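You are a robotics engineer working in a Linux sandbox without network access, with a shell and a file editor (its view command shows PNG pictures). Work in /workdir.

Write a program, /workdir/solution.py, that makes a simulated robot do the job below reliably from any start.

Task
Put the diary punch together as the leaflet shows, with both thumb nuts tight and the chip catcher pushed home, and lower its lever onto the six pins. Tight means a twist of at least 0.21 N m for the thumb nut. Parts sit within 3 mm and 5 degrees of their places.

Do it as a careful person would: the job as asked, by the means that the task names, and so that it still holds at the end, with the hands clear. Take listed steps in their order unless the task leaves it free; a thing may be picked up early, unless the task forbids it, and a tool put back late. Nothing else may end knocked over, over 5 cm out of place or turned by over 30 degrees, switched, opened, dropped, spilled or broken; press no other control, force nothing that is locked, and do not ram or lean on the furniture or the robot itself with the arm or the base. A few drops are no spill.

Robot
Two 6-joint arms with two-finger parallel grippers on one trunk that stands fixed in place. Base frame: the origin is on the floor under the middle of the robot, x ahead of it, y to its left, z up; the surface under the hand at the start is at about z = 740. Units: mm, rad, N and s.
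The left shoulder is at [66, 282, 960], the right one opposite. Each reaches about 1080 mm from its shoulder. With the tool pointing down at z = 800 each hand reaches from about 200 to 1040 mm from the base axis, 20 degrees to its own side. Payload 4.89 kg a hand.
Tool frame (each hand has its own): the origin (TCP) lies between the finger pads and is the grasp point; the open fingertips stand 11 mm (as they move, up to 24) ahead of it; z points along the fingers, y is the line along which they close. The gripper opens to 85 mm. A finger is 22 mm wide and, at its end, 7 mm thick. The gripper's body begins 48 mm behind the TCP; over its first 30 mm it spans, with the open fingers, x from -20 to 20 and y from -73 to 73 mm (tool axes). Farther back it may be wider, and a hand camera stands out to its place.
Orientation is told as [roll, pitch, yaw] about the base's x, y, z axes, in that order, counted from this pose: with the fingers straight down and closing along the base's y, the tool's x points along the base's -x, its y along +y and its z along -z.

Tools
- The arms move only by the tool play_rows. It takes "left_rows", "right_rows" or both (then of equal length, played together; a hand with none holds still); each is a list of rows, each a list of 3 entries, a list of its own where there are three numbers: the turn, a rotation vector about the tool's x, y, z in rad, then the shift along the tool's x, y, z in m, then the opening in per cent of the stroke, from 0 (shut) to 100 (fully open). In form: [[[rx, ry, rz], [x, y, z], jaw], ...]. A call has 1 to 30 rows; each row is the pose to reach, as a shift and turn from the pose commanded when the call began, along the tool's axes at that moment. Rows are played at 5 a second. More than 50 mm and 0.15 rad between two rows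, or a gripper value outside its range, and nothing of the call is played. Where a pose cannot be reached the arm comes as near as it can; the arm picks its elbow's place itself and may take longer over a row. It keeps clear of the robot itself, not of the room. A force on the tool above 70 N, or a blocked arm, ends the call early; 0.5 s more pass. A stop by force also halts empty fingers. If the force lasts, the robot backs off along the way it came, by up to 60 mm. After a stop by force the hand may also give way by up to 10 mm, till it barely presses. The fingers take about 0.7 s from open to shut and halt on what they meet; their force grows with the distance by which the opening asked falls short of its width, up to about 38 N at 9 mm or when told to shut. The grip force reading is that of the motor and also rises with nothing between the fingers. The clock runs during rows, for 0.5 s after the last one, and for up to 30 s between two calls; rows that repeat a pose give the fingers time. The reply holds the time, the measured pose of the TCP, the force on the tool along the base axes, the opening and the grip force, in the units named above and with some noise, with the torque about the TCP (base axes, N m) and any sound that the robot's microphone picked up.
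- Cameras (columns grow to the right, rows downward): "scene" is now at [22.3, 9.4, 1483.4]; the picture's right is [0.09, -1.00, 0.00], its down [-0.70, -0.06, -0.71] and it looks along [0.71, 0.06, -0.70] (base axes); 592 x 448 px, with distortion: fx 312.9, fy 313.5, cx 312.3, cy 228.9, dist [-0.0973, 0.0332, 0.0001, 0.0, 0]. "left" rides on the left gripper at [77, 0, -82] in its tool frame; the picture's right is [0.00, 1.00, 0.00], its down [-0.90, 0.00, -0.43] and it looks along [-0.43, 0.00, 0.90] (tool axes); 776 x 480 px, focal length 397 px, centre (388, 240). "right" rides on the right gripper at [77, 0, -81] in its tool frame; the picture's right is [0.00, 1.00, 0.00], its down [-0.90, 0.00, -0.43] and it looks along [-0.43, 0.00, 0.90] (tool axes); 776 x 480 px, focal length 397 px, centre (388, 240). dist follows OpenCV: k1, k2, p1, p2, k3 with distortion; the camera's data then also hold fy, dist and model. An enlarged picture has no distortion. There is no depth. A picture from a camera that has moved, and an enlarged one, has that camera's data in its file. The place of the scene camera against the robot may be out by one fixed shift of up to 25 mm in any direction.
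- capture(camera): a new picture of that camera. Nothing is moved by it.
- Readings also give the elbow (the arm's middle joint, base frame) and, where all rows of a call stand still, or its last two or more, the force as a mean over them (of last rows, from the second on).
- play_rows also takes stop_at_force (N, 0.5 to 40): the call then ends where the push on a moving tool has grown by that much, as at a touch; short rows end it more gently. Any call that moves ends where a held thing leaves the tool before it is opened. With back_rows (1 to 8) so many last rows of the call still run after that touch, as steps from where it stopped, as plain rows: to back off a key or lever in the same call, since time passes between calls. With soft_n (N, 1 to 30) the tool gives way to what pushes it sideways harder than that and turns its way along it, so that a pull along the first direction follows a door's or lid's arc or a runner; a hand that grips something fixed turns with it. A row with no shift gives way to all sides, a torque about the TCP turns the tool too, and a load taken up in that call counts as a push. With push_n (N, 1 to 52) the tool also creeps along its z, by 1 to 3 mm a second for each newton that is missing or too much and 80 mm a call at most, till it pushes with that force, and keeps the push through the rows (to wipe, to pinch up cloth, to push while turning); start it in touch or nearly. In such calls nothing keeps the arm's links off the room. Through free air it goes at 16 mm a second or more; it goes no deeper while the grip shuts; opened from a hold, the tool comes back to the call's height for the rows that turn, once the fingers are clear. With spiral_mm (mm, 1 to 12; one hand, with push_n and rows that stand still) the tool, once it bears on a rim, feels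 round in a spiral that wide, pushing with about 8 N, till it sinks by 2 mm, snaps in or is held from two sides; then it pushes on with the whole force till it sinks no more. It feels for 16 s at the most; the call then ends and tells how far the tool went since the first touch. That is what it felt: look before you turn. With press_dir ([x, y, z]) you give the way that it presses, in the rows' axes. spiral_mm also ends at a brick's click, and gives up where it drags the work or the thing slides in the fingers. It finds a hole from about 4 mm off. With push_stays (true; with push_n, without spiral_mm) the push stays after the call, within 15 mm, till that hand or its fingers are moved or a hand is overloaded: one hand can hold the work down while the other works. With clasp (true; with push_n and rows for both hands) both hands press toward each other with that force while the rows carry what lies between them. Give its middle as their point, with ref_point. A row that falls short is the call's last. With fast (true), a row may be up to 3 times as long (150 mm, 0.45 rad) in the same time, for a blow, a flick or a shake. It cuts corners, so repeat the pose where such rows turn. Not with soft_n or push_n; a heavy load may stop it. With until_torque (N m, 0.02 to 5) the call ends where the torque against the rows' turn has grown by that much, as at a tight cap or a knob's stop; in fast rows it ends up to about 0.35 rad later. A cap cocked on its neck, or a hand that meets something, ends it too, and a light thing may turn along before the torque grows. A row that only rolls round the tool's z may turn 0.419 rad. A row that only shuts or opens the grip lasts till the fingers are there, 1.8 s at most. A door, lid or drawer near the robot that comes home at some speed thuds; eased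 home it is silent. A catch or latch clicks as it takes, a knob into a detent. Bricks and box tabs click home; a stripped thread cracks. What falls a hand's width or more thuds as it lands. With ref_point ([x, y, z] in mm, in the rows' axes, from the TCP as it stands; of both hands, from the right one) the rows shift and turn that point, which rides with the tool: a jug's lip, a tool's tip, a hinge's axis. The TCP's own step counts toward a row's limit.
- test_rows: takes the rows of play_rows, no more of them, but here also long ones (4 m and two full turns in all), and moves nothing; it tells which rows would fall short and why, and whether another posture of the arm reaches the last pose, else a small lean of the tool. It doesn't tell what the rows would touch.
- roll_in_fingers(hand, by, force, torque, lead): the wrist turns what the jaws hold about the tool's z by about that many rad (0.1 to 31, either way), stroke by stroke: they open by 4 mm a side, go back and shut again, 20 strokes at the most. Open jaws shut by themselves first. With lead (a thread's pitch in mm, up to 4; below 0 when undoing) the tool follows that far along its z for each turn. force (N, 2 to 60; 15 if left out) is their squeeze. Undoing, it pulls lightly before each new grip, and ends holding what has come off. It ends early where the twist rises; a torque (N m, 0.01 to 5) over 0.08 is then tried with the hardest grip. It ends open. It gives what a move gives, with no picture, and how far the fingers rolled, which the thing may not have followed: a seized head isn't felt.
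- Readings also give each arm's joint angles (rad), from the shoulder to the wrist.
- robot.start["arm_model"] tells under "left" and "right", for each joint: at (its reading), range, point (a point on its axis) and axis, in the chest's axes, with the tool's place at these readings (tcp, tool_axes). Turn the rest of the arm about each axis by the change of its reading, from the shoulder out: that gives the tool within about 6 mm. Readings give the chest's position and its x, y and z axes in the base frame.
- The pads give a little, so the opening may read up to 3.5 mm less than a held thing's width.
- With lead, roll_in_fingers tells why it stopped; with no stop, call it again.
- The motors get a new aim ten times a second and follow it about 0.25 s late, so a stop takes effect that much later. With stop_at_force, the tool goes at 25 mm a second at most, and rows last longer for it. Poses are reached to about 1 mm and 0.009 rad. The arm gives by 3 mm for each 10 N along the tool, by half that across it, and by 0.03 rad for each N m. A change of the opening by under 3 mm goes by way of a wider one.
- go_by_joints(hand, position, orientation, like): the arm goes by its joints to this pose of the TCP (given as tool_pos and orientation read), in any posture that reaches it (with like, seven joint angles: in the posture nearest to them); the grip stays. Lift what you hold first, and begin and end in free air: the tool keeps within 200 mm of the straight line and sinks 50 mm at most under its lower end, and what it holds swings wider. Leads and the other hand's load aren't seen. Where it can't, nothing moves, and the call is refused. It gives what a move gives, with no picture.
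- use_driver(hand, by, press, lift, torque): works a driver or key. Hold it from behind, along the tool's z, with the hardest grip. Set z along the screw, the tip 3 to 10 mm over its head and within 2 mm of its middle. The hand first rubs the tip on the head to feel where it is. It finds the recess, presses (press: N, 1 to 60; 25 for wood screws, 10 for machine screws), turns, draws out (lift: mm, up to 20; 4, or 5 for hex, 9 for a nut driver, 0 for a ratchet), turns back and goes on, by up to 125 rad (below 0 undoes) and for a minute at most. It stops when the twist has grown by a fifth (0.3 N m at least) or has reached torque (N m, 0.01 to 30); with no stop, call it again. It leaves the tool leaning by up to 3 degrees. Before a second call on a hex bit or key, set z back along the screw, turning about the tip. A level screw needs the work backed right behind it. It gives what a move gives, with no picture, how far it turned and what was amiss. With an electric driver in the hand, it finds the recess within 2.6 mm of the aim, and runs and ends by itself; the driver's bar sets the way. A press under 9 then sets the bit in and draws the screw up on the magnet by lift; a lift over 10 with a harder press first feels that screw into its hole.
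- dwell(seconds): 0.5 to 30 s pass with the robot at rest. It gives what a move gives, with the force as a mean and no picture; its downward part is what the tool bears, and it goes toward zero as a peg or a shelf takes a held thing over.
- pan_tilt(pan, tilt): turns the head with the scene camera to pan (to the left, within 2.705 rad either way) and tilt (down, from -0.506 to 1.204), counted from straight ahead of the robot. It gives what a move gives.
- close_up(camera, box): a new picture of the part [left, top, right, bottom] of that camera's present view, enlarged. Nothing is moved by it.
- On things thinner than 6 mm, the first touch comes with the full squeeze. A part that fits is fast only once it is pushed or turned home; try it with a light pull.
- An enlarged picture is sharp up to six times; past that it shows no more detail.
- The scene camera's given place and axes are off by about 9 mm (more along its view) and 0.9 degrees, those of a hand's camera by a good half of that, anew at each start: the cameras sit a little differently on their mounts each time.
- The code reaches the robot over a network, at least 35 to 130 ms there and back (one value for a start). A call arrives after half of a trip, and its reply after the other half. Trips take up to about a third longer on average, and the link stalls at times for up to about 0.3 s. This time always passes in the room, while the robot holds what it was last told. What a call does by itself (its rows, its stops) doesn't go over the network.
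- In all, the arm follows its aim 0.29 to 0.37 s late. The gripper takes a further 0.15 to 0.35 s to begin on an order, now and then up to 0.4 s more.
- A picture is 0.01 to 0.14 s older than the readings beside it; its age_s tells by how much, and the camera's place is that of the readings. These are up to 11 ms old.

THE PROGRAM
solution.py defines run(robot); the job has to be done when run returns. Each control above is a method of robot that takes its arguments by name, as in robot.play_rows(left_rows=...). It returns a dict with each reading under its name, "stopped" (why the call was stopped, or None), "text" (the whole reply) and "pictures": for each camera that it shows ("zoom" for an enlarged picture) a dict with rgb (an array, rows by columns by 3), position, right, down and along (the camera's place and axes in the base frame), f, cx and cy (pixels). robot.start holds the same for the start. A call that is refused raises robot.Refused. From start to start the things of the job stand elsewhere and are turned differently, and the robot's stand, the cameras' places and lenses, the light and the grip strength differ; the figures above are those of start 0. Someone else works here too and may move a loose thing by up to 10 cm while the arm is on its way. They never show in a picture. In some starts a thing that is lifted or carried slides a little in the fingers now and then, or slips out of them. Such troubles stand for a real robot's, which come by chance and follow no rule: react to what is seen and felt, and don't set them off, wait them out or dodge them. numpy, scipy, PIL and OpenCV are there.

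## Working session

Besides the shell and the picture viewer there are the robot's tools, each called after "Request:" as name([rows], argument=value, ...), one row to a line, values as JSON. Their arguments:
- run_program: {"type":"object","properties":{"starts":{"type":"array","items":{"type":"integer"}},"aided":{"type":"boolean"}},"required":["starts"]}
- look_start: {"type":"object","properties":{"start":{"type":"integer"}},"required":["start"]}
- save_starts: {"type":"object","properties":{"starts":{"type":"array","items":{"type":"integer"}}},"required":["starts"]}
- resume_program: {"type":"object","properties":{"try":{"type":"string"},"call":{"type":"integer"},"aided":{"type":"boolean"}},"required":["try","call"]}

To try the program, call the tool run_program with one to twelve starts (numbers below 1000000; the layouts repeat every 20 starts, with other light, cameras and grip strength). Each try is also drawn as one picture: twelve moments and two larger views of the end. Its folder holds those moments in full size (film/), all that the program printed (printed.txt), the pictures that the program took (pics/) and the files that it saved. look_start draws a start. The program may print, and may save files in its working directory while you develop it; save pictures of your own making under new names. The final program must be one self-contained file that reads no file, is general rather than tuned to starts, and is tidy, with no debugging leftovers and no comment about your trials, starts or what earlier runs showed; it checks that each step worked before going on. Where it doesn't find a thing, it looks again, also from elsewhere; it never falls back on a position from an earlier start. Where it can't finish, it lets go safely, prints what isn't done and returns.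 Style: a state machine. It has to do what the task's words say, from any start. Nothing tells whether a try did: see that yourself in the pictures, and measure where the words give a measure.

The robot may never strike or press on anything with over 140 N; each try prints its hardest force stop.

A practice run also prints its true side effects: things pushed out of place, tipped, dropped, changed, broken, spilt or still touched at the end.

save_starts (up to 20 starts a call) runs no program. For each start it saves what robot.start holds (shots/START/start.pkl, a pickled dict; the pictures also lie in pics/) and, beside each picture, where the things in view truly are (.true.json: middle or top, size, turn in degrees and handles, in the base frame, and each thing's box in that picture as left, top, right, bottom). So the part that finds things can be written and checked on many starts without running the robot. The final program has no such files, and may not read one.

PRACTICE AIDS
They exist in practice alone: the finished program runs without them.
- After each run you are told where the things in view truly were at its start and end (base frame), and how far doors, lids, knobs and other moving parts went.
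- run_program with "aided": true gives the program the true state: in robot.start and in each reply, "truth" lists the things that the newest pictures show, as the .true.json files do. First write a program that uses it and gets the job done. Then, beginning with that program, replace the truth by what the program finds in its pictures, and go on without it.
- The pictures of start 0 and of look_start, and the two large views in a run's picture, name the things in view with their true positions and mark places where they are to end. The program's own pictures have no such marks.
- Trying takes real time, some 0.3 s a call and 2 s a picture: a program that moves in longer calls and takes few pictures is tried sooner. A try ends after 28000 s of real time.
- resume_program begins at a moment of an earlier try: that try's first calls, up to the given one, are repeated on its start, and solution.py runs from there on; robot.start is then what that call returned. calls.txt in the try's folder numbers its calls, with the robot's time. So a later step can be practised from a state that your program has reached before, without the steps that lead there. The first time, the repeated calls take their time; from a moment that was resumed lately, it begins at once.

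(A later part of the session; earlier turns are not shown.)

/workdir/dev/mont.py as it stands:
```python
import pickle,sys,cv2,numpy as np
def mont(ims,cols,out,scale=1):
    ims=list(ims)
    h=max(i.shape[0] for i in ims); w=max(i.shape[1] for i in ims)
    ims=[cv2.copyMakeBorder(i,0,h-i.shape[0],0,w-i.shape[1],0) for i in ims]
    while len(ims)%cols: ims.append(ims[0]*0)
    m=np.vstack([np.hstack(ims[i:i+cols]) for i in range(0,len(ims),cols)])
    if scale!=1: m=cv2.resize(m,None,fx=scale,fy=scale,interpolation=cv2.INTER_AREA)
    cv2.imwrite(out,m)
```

View /tmp/m.png

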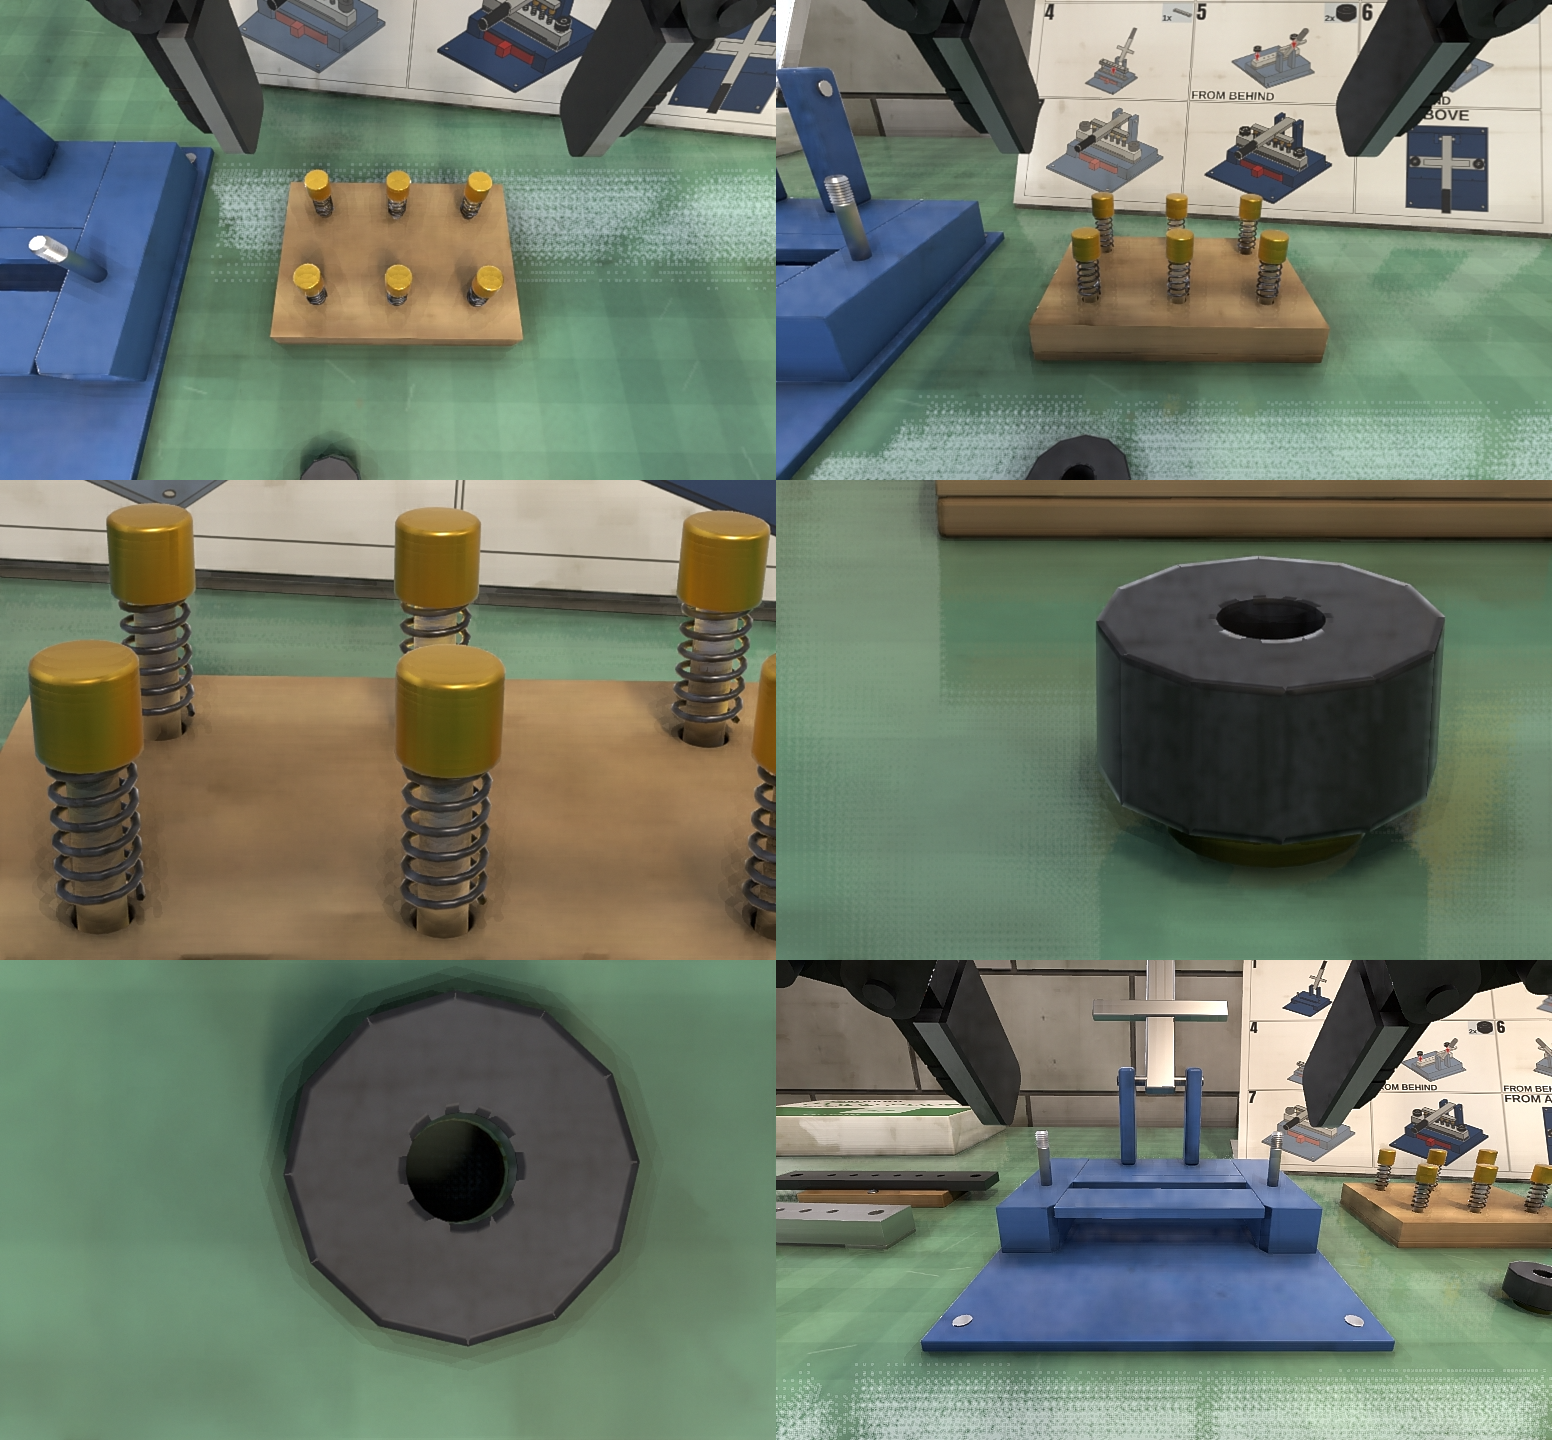

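View /tmp/m1.png

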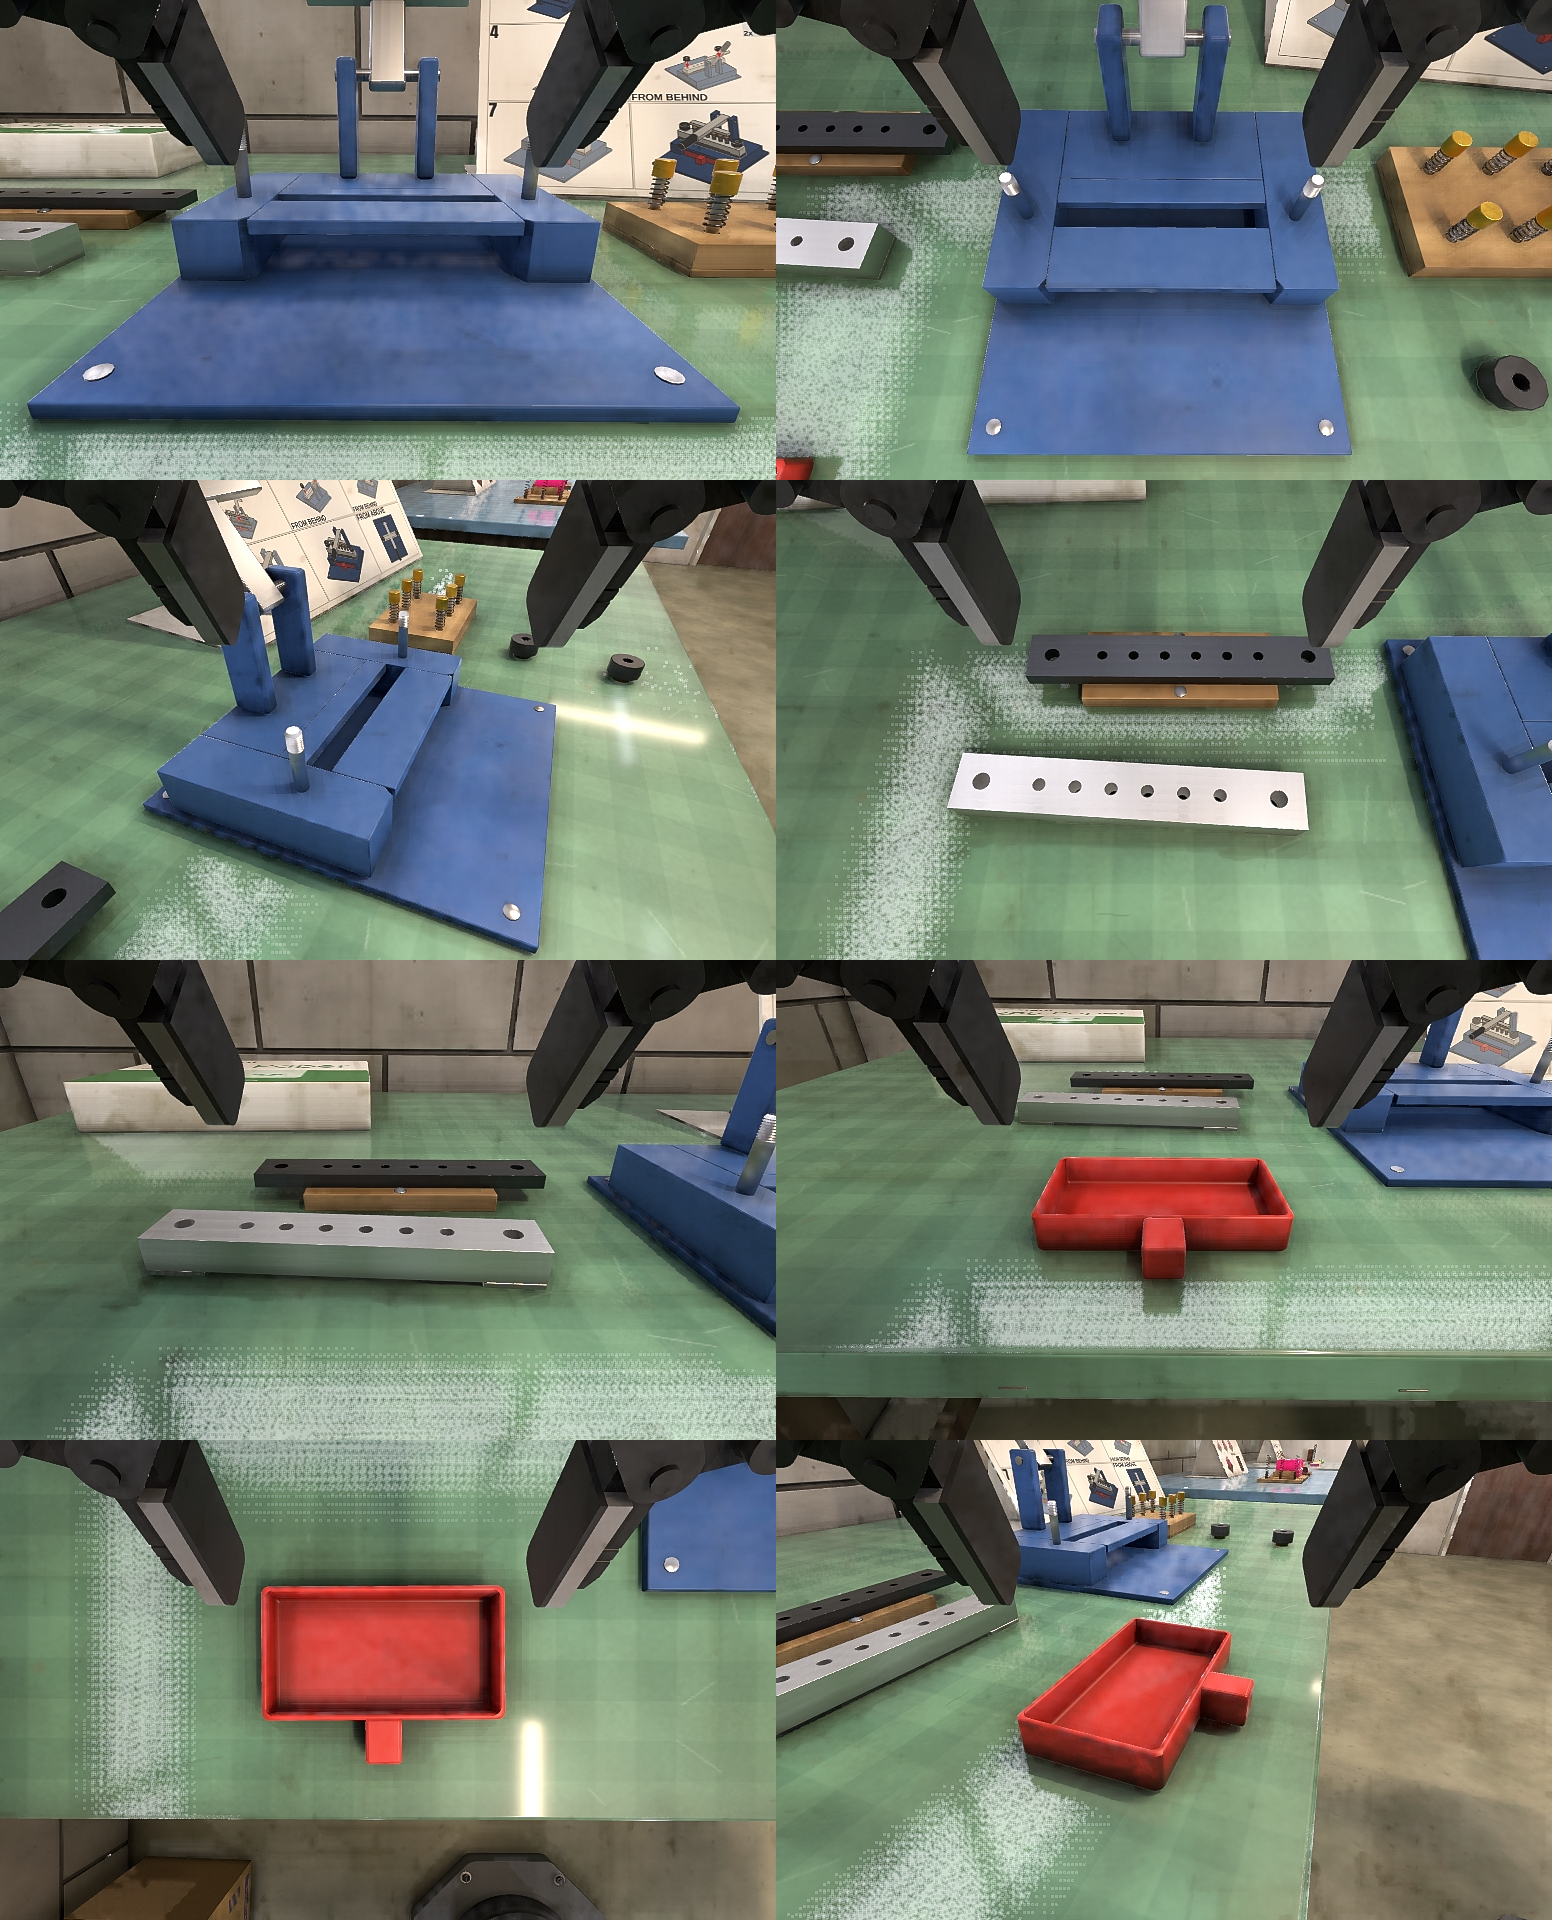

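```bash
cd /workdir; cat > dev/geo.py <<'E'
import numpy as np, cv2, pickle
from scipy.spatial.transform import Rotation as Rot
from scipy.optimize import least_squares
def pose(p,c=np.zeros(6)):
    R=np.array([p['right'],p['down'],p['along']]).T
    R=Rot.from_matrix(R).as_matrix()
    return np.array(p['position'])+R@c[:3], R@Rot.from_rotvec(c[3:6]).as_matrix()
def proj(p,X,c=np.zeros(6)):
    o,R=pose(p,c); q=(np.asarray(X,float)-o)@R
    return np.stack([p['cx']+p['f']*q[...,0]/q[...,2],p['cy']+p['f']*q[...,1]/q[...,2]],-1)
def back(p,uv,z,c=np.zeros(6)):
    o,R=pose(p,c); uv=np.asarray(uv,float)
    d=np.stack([(uv[...,0]-p['cx'])/p['f'],(uv[...,1]-p['cy'])/p['f'],np.ones(uv.shape[:-1])],-1)@R.T
    return o+d*((z-o[2])/d[...,2])[...,None]
def plane(p,O,U,V,nu,nv,c=np.zeros(6)):
    a,b=np.meshgrid(np.arange(nu),np.arange(nv))
    X=np.array(O,float)+a[...,None]*np.array(U,float)+b[...,None]*np.array(V,float)
    uv=proj(p,X,c).astype(np.float32)
    return cv2.remap(p['rgb'],uv[...,0],uv[...,1],cv2.INTER_CUBIC)
E
python3 - <<'E'
import sys; sys.path.insert(0,'dev')
from geo import *
log=pickle.load(open('runs/004_start0/explore1.pkl','rb'))
V=[p for n,p in log[18:]]
names=[n for n,p in log[18:]]
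un=lambda x,y:(775-x,479-y)
print(back(V[2],[un(993-776,427),un(1326-776,428)],745))
print(back(V[5],[un(981-776,780-480),un(1279-776,799-480),un(1038-776,784-480),un(1220-776,796-480)],760))
print(back(V[5],[un(1052-776,654-480),un(1308-776,657-480)],761))
pts=list(back(V[2],[un(993-776,427),un(1326-776,428)],745))
g=back(V[5],[un(x-776,y-480) for x,y in [(981,780),(1038,784),(1074,786),(1111,789),(1147,791),(1183,793),(1220,796),(1279,799)]],760)
pts+=list(g)
pts=np.array(pts); c=np.zeros(6)
def blob(p,X,c,bright,rad,win):
    s=0.2;n=int(2*win/s)+1
    im=plane(p,X-[win,win,0],[s,0,0],[0,s,0],n,n,c).astype(float)
    g=im[...,0]
    g=g if bright else -g
    lo,hi=np.percentile(g,30),np.percentile(g,97)
    m=(g>lo+(hi-lo)*0.4).astype(np.uint8)
    k,l,st,ce=cv2.connectedComponentsWithStats(m)
    best=None
    for i in range(1,k):
        r=np.sqrt(st[i,4]/np.pi)*s
        if 0.7*rad<r<1.3*rad and abs(st[i,2]-st[i,3])*s<1.5 and st[i,0]>0 and st[i,1]>0 and st[i,0]+st[i,2]<n and st[i,1]+st[i,3]<n:
            d=np.linalg.norm(ce[i]*s-win)
            if best is None or d<best[0]: best=(d,ce[i],r)
    if best is None: return None
    return proj(p,X-[win,win,0]+np.r_[best[1]*s,0],c),best[2]
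for it in range(4):
    obs=[]
    for vi,p in enumerate(V):
        for j,X in enumerate(pts):
            uv=proj(p,X,c)
            if not(10<uv[0]<766 and 10<uv[1]<470): continue
            o,R=pose(p,c)
            if (o-X)[2]/np.linalg.norm(o-X)<0.4: continue
            b=blob(p,X,c,j<2,4 if j<2 else (5 if j in(2,9) else 3.6),11 if it<2 else 8)
            if b is not None: obs.append((vi,j,b[0],b[1]))
    def res(x):
        P=x[6:].reshape(-1,3)
        return np.concatenate([proj(V[vi],P[j],x[:6])-uv for vi,j,uv,r in obs]+[x[:3]/30,x[3:6]/0.05,0.01*(P-pts).ravel()])
    s=least_squares(res,np.r_[c,pts.ravel()],loss='soft_l1',f_scale=0.5); c=s.x[:6]; pts=s.x[6:].reshape(-1,3)
    print(len(obs),c,np.median(abs(s.fun[:2*len(obs)])))
print(np.round(pts,1))
for o,r in zip(obs,s.fun[:2*len(obs)].reshape(-1,2)): print(names[o[0]],o[1],np.round(r,2),round(o[3],2))
np.save('dev/c_left0.npy',c)
E
```

```text
[[702.93287632 140.7948566  745.        ]
 [702.24065365 -36.20880523 745.        ]]
[[812.14492745 397.99690443 760.        ]
 [801.71283337 241.71011521 760.        ]
 [809.91680733 367.55467372 760.        ]
 [803.3417066  272.14918783 760.        ]]
[[891.33498997 369.54788917 761.        ]
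 [888.81195951 213.25852954 761.        ]]
30 [ 1.26829746  2.14456325 -0.98227818  0.00729446 -0.00850565 -0.00539706] 0.14275197444976584
30 [ 1.25849634  2.13633242 -0.97221901  0.00721615 -0.00852097 -0.00538943] 0.13063248785741166
30 [ 1.18198279  2.65636701 -1.10556357  0.00873128 -0.00856968 -0.00511696] 0.14157402932761443
30 [ 1.17452799  2.68185204 -1.12003737  0.00882232 -0.00855955 -0.00516064] 0.1351171189956517
[[702.8 138.8 748.8]
 [702.2 -37.3 748.7]
 [811.7 396.9 761.2]
 [809.9 366.4 761.2]
 [808.8 347.4 761.2]
 [807.7 328.3 761.2]
 [806.5 309.3 761.2]
 [805.3 290.3 761.3]
 [804.3 271.2 761.1]
 [802.4 240.7 761.2]]
base_front 0 [-0.23 -0.01] 4.03
base_front 1 [0.21 0.19] 4.03
base_front2 0 [0.02 0.16] 3.95
base_front2 1 [-0.06 -0.09] 3.97
base_top 0 [ 0.12 -0.38] 3.92
base_top 1 [-0.49 -0.69] 3.75
base_top 8 [ 0.35 -0.36] 3.36
base_top 9 [ 0.2 -0.3] 4.57
base_top2 0 [-0.07  0.23] 3.87
base_top2 1 [0.29 1.35] 2.96
base_top2 8 [-0.22  0.3 ] 3.36
base_top2 9 [-0.24  0.21] 4.56
base_side 0 [ 0.14 -0.13] 3.58
bars 2 [-0.17  0.03] 4.6
bars 3 [-0.11  0.01] 3.42
bars 4 [-0.15  0.01] 3.42
bars 5 [-0.15  0.01] 3.43
bars 6 [-0.13  0.  ] 3.41
bars 7 [-0.14 -0.  ] 3.41
bars 8 [-0.24  0.11] 3.45
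bars 9 [-0.19  0.01] 4.62
bars_side 2 [0.15 0.02] 4.52
bars_side 3 [0.1  0.01] 3.38
bars_side 4 [0.14 0.01] 3.32
bars_side 5 [0.14 0.01] 3.35
bars_side 6 [0.12 0.  ] 3.34
bars_side 7 [ 0.13 -0.  ] 3.38
bars_side 8 [ 0.12 -0.04] 3.31
bars_side 9 [0.19 0.07] 4.52
catch_top 0 [-0.01 -0.2 ] 3.89
```

```bash
cd /workdir; python3 - <<'E'
import sys; sys.path.insert(0,'dev')
from geo import *
from mont import mont
log=pickle.load(open('runs/004_start0/explore1.pkl','rb'))
V=dict(log[18:]); c=np.load('dev/c_left0.npy')
def tri(o):
    s=least_squares(lambda X:np.concatenate([proj(V[k],X,c)-[775-u,479-v] for k,(u,v) in o.items()]),[800,50,770])
    return np.round(s.x,1),np.round(abs(s.fun).max(),1)
F,T,S='base_front2','base_top','base_side'
B='base_front'
print('studL top',tri({B:(1041-776,1132-960),T:(1006-776,179),S:(294,732-480)}))
print('studR top',tri({B:(1279-776,1132-960),T:(1316-776,181),S:(404,613-480)}))
print('studL foot',tri({F:(245,196),S:(301,787-480)}))
print('block FL top',tri({F:(172,221),T:(983-776,291),S:(369,846-480)}))
print('block FR top',tri({F:(599,222),T:(1338-776,293),S:(462,657-480)}))
print('block FL bot',tri({F:(181,281),S:(373,877-480)}))
print('block BL top',tri({F:(238,173),S:(158,773-480)}))
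print('block FL inner top',tri({F:(238,221),T:(1037-776,291),S:(387,799-480)}))
print('plate FL top',tri({F:(28,404),T:(968-776,454),S:(539,947-480)}))
print('plate FR top',tri({F:(740,408),T:(1351-776,454),S:(556,705-480)}))
print('roof low',back(V[F],[[775-251,479-235],[775-523,479-236]],768,c))
def grid(im,O,U,Vv,s):
    return im
def ortho(k,O,U,W,nu,nv,s=0.25):
    im=plane(V[k],O,np.array(U)*s,np.array(W)*s,int(nu/s),int(nv/s),c)[:,:,::-1].copy()
    for a in range(0,nu,10):
        cv2.line(im,(int(a/s),0),(int(a/s),im.shape[0]),(0,255,255) if a%50==0 else (150,150,150),1)
        if a%20==0: cv2.putText(im,'%d'%(np.dot(O,np.abs(U))+a*sum(U)),(int(a/s)+2,12),0,0.4,(0,0,255),1)
    for a in range(0,nv,10):
        cv2.line(im,(0,int(a/s)),(im.shape[1],int(a/s)),(0,255,255) if a%50==0 else (150,150,150),1)
        cv2.putText(im,'%d'%(np.dot(O,np.abs(W))+a*sum(W)),(2,int(a/s)-2),0,0.4,(0,0,255),1)
    return im
mont([ortho('base_top2',[930,160,777],[0,-1,0],[-1,0,0],220,170),ortho(F,[770,160,860],[0,-1,0],[0,0,-1],220,130),ortho(B,[880,160,900],[0,-1,0],[0,0,-1],220,140),ortho('catch_top',[710,380,761],[0,-1,0],[-1,0,0],180,130)],2,'/tmp/m.png')
E
```

```text
studL top (array([814.3, 128.2, 813.9]), np.float64(0.3))
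studR top (array([814. , -27.6, 813.9]), np.float64(2.1))
studL foot (array([815.6, 128.2, 777.5]), np.float64(0.2))
block FL top (array([769.7, 146.2, 775.7]), np.float64(2.4))
block FR top (array([767.8, -43.7, 777.8]), np.float64(1.0))
block FL bot (array([768.7, 145.4, 748.1]), np.float64(0.3))
block BL top (array([883.7, 152.6, 782.2]), np.float64(5.3))
block FL inner top (array([770.8, 117.3, 775.7]), np.float64(3.9))
plate FL top (array([689.9, 149.7, 747.6]), np.float64(0.5))
plate FR top (array([689.6, -48.9, 747.2]), np.float64(0.8))
roof low [[776.99101354 113.4622774  768.        ]
 [777.55624661 -14.44090959 768.        ]]
```

View /tmp/m.png

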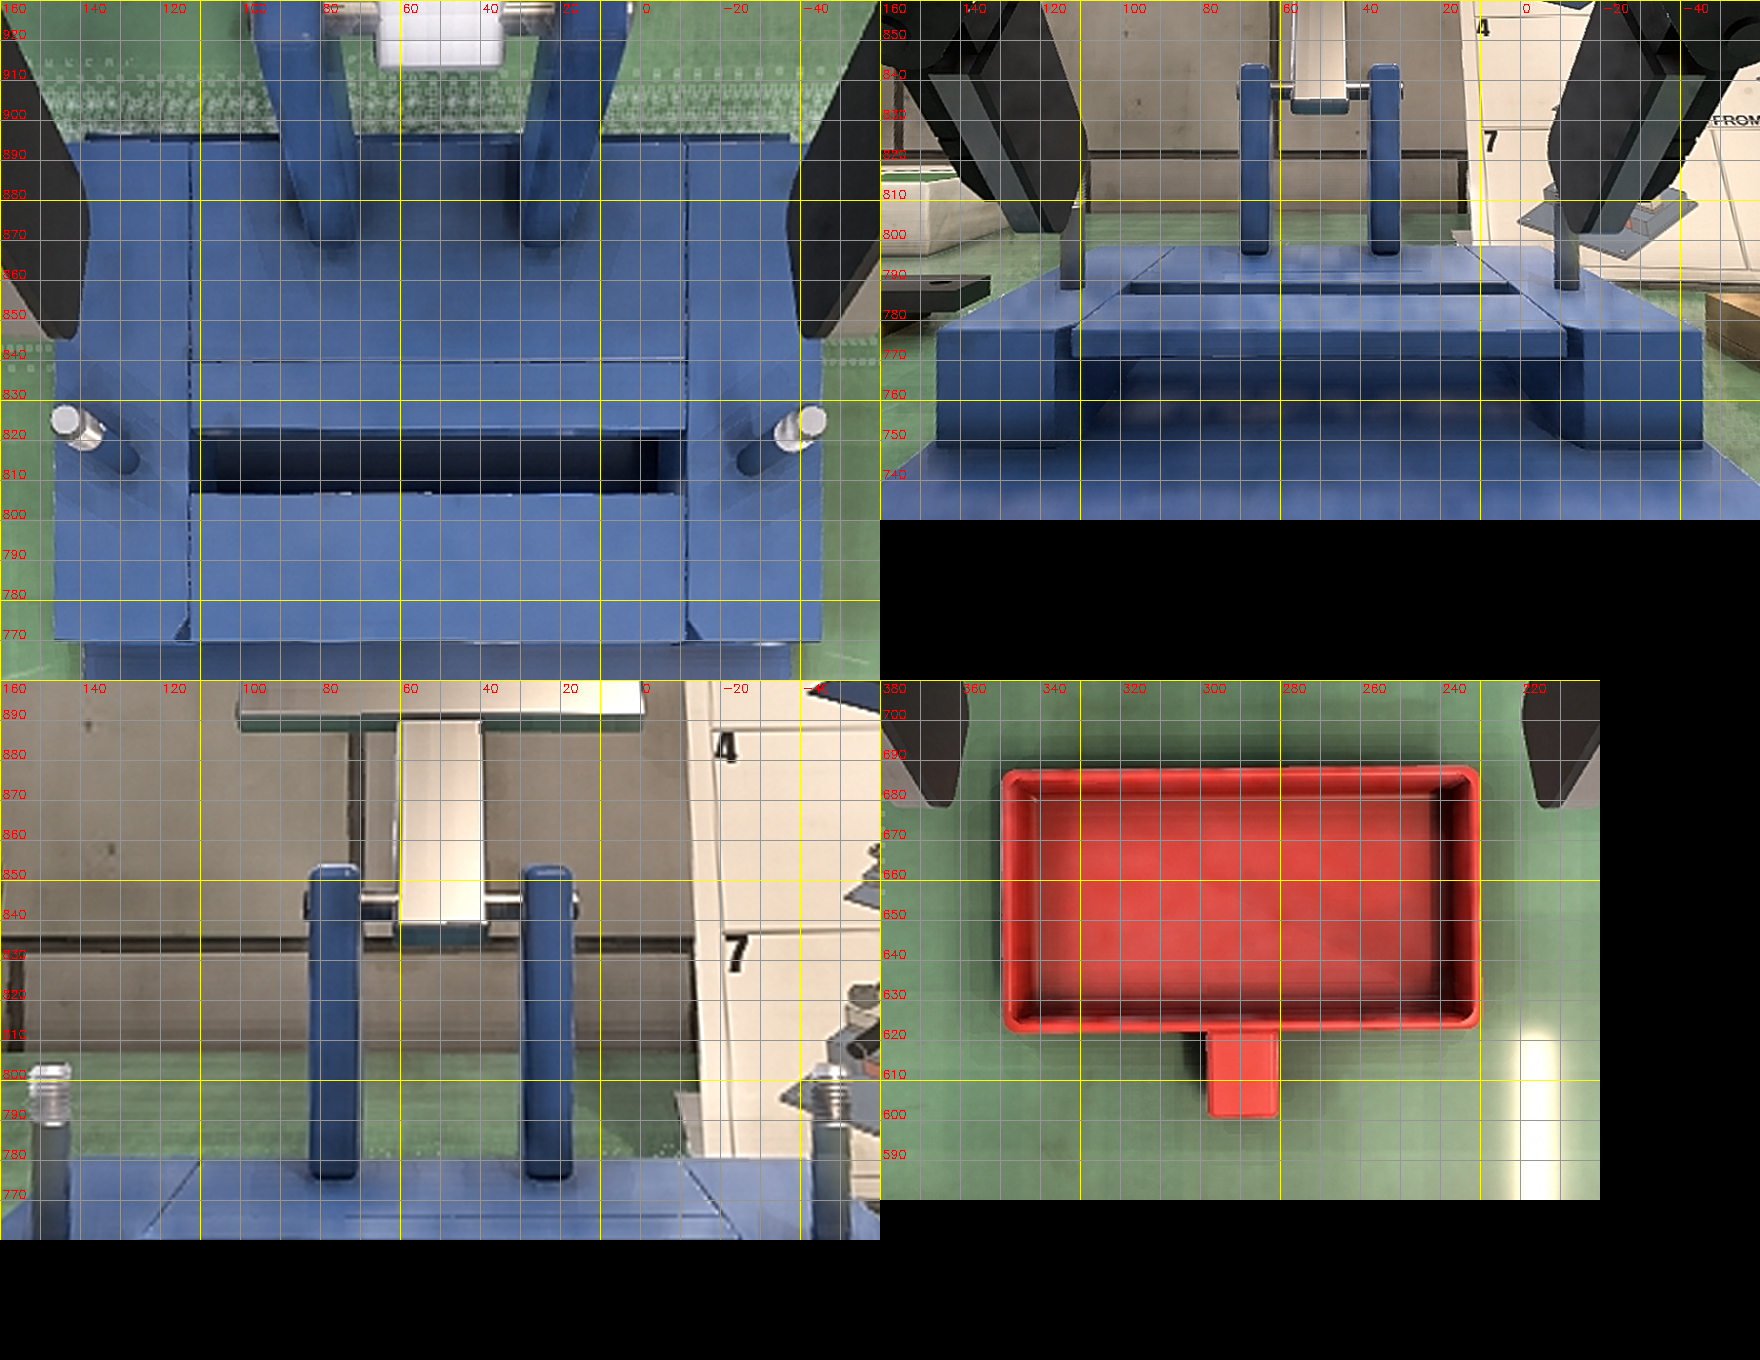

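```bash
cd /workdir; cat > solution.py <<'E'
import numpy as np, cv2, pickle
from scipy.spatial.transform import Rotation as Rot
R0=np.diag([-1.,1,-1])
def ori(r=0,p=0,y=0): return Rot.from_euler('xyz',[r,p,y]).as_matrix()@R0
class A:
    def __init__(s,robot,h):
        s.r=robot; s.h=h; s.upd(robot.start); s.jaw=100; s.cp=s.p.copy(); s.cR=s.R.copy()
    def upd(s,r):
        s.last=r; s.p=np.array(r[s.h+'_tool_pos']); s.R=ori(*r[s.h+'_orientation']); s.w=r[s.h+'_width']; s.f=np.array(r[s.h+'_force']); s.m=np.array(r[s.h+'_moment'])
    def go(s,p=None,R=None,jaw=None,step=35,rs=0.12,hold=1,**kw):
        p=s.cp if p is None else np.array(p,float); R=s.cR if R is None else R
        if jaw is not None: s.jaw=jaw
        d=s.cR.T@(p-s.cp); w=Rot.from_matrix(s.cR.T@R).as_rotvec()
        n=int(max(1,np.ceil(np.linalg.norm(d)/step),np.ceil(np.linalg.norm(w)/rs)))
        rows=[[list(w*k/n),list(d*k/n/1000),s.jaw] for k in list(range(1,n+1))+[n]*hold]
        r=s.r.play_rows(**{s.h+'_rows':rows},**kw); s.upd(r); s.cp=p; s.cR=R
        s.show()
        return r
    def show(s):
        r=s.last
        print(s.h,'t',r['t'],'cmd',np.round(s.cp,1),'err',np.round(s.p-s.cp,1),np.round(1000*Rot.from_matrix(s.R@s.cR.T).as_rotvec()),'F',s.f,'w',s.w,r['stopped'],r[s.h+'_joint angles'],[l for l in r['text'].split('\n') if ':' not in l or 'short' in l or 'allow' in l])
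def run(robot):
    L=A(robot,'left'); Rr=A(robot,'right')
    for a,p0,y in ((L,[815,50,900],-np.pi/2),(Rr,[815,50,900],np.pi/2)):
        home=a.cp.copy()
        a.go([700,p0[1],1000],ori(0,0,y/2))
        a.go(p0,ori(0,0,y))
        a.go(); a.upd(robot.dwell(seconds=1)); a.show()
        want=np.array(p0,float); W=ori(0,0,y)
        for i in range(4):
            a.go(a.cp+want-a.p,W@a.R.T@a.cR)
            print('    miss',np.round(a.p-want,1),np.round(1000*Rot.from_matrix(a.R@W.T).as_rotvec()))
        for i in range(4): a.go(a.cp+[0,0,-5])
        for i in range(5): a.go(a.cp+[0.3,0,0])
        for i in range(5): a.go(a.cp+[-0.3,0,0])
        for i in range(4): a.go(a.cp+[0,0.3,0])
        for i in range(4): a.go(a.cp+[0,-0.3,0])
        a.go(a.cp+[0,0,20]);a.go(a.cp+[0,0,-20]);a.go(a.cp+[0,0,20]);a.go(a.cp+[0,0,-20])
        a.go([700,p0[1],1000],ori(0,0,y/2)); a.go([600,home[1]*1.3,1000],ori())
E
```

```text
(no output)
```

Request:
run_program(starts=[0])

```text
start 0: the program ran to its end; ended at 92 s after 72 calls; force stops 0; side effects: none; picture: runs/005_start0/film.png
truly, at the start (base frame, mm): chip catcher middle [644.0, 289.0, 750.0], turned -89.0 degrees; die plate middle [890.0, 290.0, 756.0], turned -90.0 degrees; pin guide middle [807.0, 318.0, 750.0], turned -93.0 degrees; punch pin middle [810.0, -130.0, 768.0], turned -90.0 degrees; punch pin middle [810.0, -170.0, 768.0], turned -90.0 degrees; punch pin middle [810.0, -210.0, 768.0], turned -90.0 degrees; punch pin middle [860.0, -130.0, 768.0], turned -90.0 degrees; punch pin middle [860.0, -170.0, 768.0], turned -90.0 degrees; punch pin middle [860.0, -210.0, 768.0], turned -90.0 degrees; thumb nut middle [725.0, -141.0, 749.0], turned -58.0 degrees; thumb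 nut middle [635.0, -128.0, 749.0], turned -127.0 degrees
truly, at the end (base frame, mm): chip catcher middle [644.0, 289.0, 750.0], turned -89.0 degrees; die plate middle [890.0, 290.0, 756.0], turned -90.0 degrees; pin guide middle [807.0, 318.0, 750.0], turned -93.0 degrees; punch pin middle [810.0, -130.0, 768.0], turned -90.0 degrees; punch pin middle [810.0, -170.0, 768.0], turned -90.0 degrees; punch pin middle [810.0, -210.0, 768.0], turned -90.0 degrees; punch pin middle [860.0, -130.0, 768.0], turned -90.0 degrees; punch pin middle [860.0, -170.0, 768.0], turned -90.0 degrees; punch pin middle [860.0, -210.0, 768.0], turned -90.0 degrees; thumb nut middle [725.0, -141.0, 749.0], turned -58.0 degrees; thumb nut middle [635.0, -128.0, 749.0], turned -127.0 degrees
truly, parts that move: diary punch lever turns from 0 (shut) to 125 (open) degrees: 125 at the start, 125 to 125 on the way, 125 at the end
1.616, 1.566, -1.166] ["right joints allow a turn about the tool's z of: [4.189, -1.745]"]
right t 78.2 cmd [815.2  51.6 879.7] err [0.6 0.1 0. ] [ 2. -2. -0.] F [-0.9 -0.1 -0.3] w 85.1 None [0.405, 1.145, 0.0, 0.464, 1.616, 1.566, -1.166] ["right joints allow a turn about the tool's z of: [4.189, -1.745]"]
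right t 79.3 cmd [815.2  51.3 879.7] err [0.6 0.3 0. ] [ 2. -2. -0.] F [-0.6  0.8  0.5] w 85.1 None [0.405, 1.145, 0.0, 0.464, 1.616, 1.566, -1.166] ["right joints allow a turn about the tool's z of: [4.189, -1.745]"]
right t 80.4 cmd [815.2  51.  879.7] err [0.6 0.6 0. ] [ 2. -2. -0.] F [0.  0.1 0.3] w 85.1 None [0.405, 1.145, 0.0, 0.464, 1.616, 1.566, -1.166] ["right joints allow a turn about the tool's z of: [4.189, -1.745]"]
right t 81.5 cmd [815.2  50.7 879.7] err [ 0.5 -0.1  0.1] [ 2. -2. -0.] F [-0.2  0.1  0. ] w 85.1 None [0.405, 1.141, 0.0, 0.469, 1.618, 1.566, -1.166] ["right joints allow a turn about the tool's z of: [4.189, -1.745]"]
right t 82.6 cmd [815.2  50.4 879.7] err [0.5 0.3 0.1] [ 2. -2. -0.] F [ 0.   0.4 -1. ] w 85.1 None [0.405, 1.141, 0.0, 0.469, 1.618, 1.566, -1.166] ["right joints allow a turn about the tool's z of: [4.189, -1.745]"]
right t 83.7 cmd [815.2  50.4 899.7] err [1.3 0.2 0.4] [ 2. -2. -0.] F [-0.5  1.  -0.5] w 85.1 None [0.405, 1.143, 0.0, 0.414, 1.566, 1.566, -1.166] ["right joints allow a turn about the tool's z of: [4.189, -1.745]"]
right t 84.8 cmd [815.2  50.4 879.7] err [ 0.6 -0.1  0.9] [ 2. -2. -0.] F [-0.1 -0.2  0.6] w 85.1 None [0.405, 1.141, 0.0, 0.469, 1.618, 1.566, -1.166] ["right joints allow a turn about the tool's z of: [4.189, -1.745]"]
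right t 85.8 cmd [815.2  50.4 899.7] err [ 0.4  0.2 -0.5] [ 2. -2. -0.] F [ 1.   0.1 -0.6] w 85.1 None [0.405, 1.138, 0.0, 0.426, 1.573, 1.566, -1.166] ["right joints allow a turn about the tool's z of: [4.189, -1.745]"]
right t 87.0 cmd [815.2  50.4 879.7] err [ 0.7 -0.4 -0.3] [ 2. -2. -0.] F [ 0.3 -0.1  0.3] w 85.1 None [0.405, 1.141, 0.0, 0.471, 1.62, 1.566, -1.166] ["right joints allow a turn about the tool's z of: [4.189, -1.745]"]
right t 89.2 cmd [ 700.   50. 1000.] err [ 1.5  0.4 -0.1] [1. 4. 1.] F [0.1 0.4 0.1] w 85.1 None [0.463, 0.763, 0.0, 0.873, 1.632, 1.567, -0.323] ["right joints allow a turn about the tool's z of: [3.316, -2.618]"]
right t 92.3 cmd [ 600.  -306.4 1000. ] err [ 0.1  0.  -0.2] [ 3.  4. -4.] F [ 0.9  0.4 -0.8] w 85.1 None [-0.04, 0.162, 0.0, 1.766, 1.927, 1.567, -0.037] ["right joints allow a turn about the tool's z of: [2.967, -2.967]"]
```

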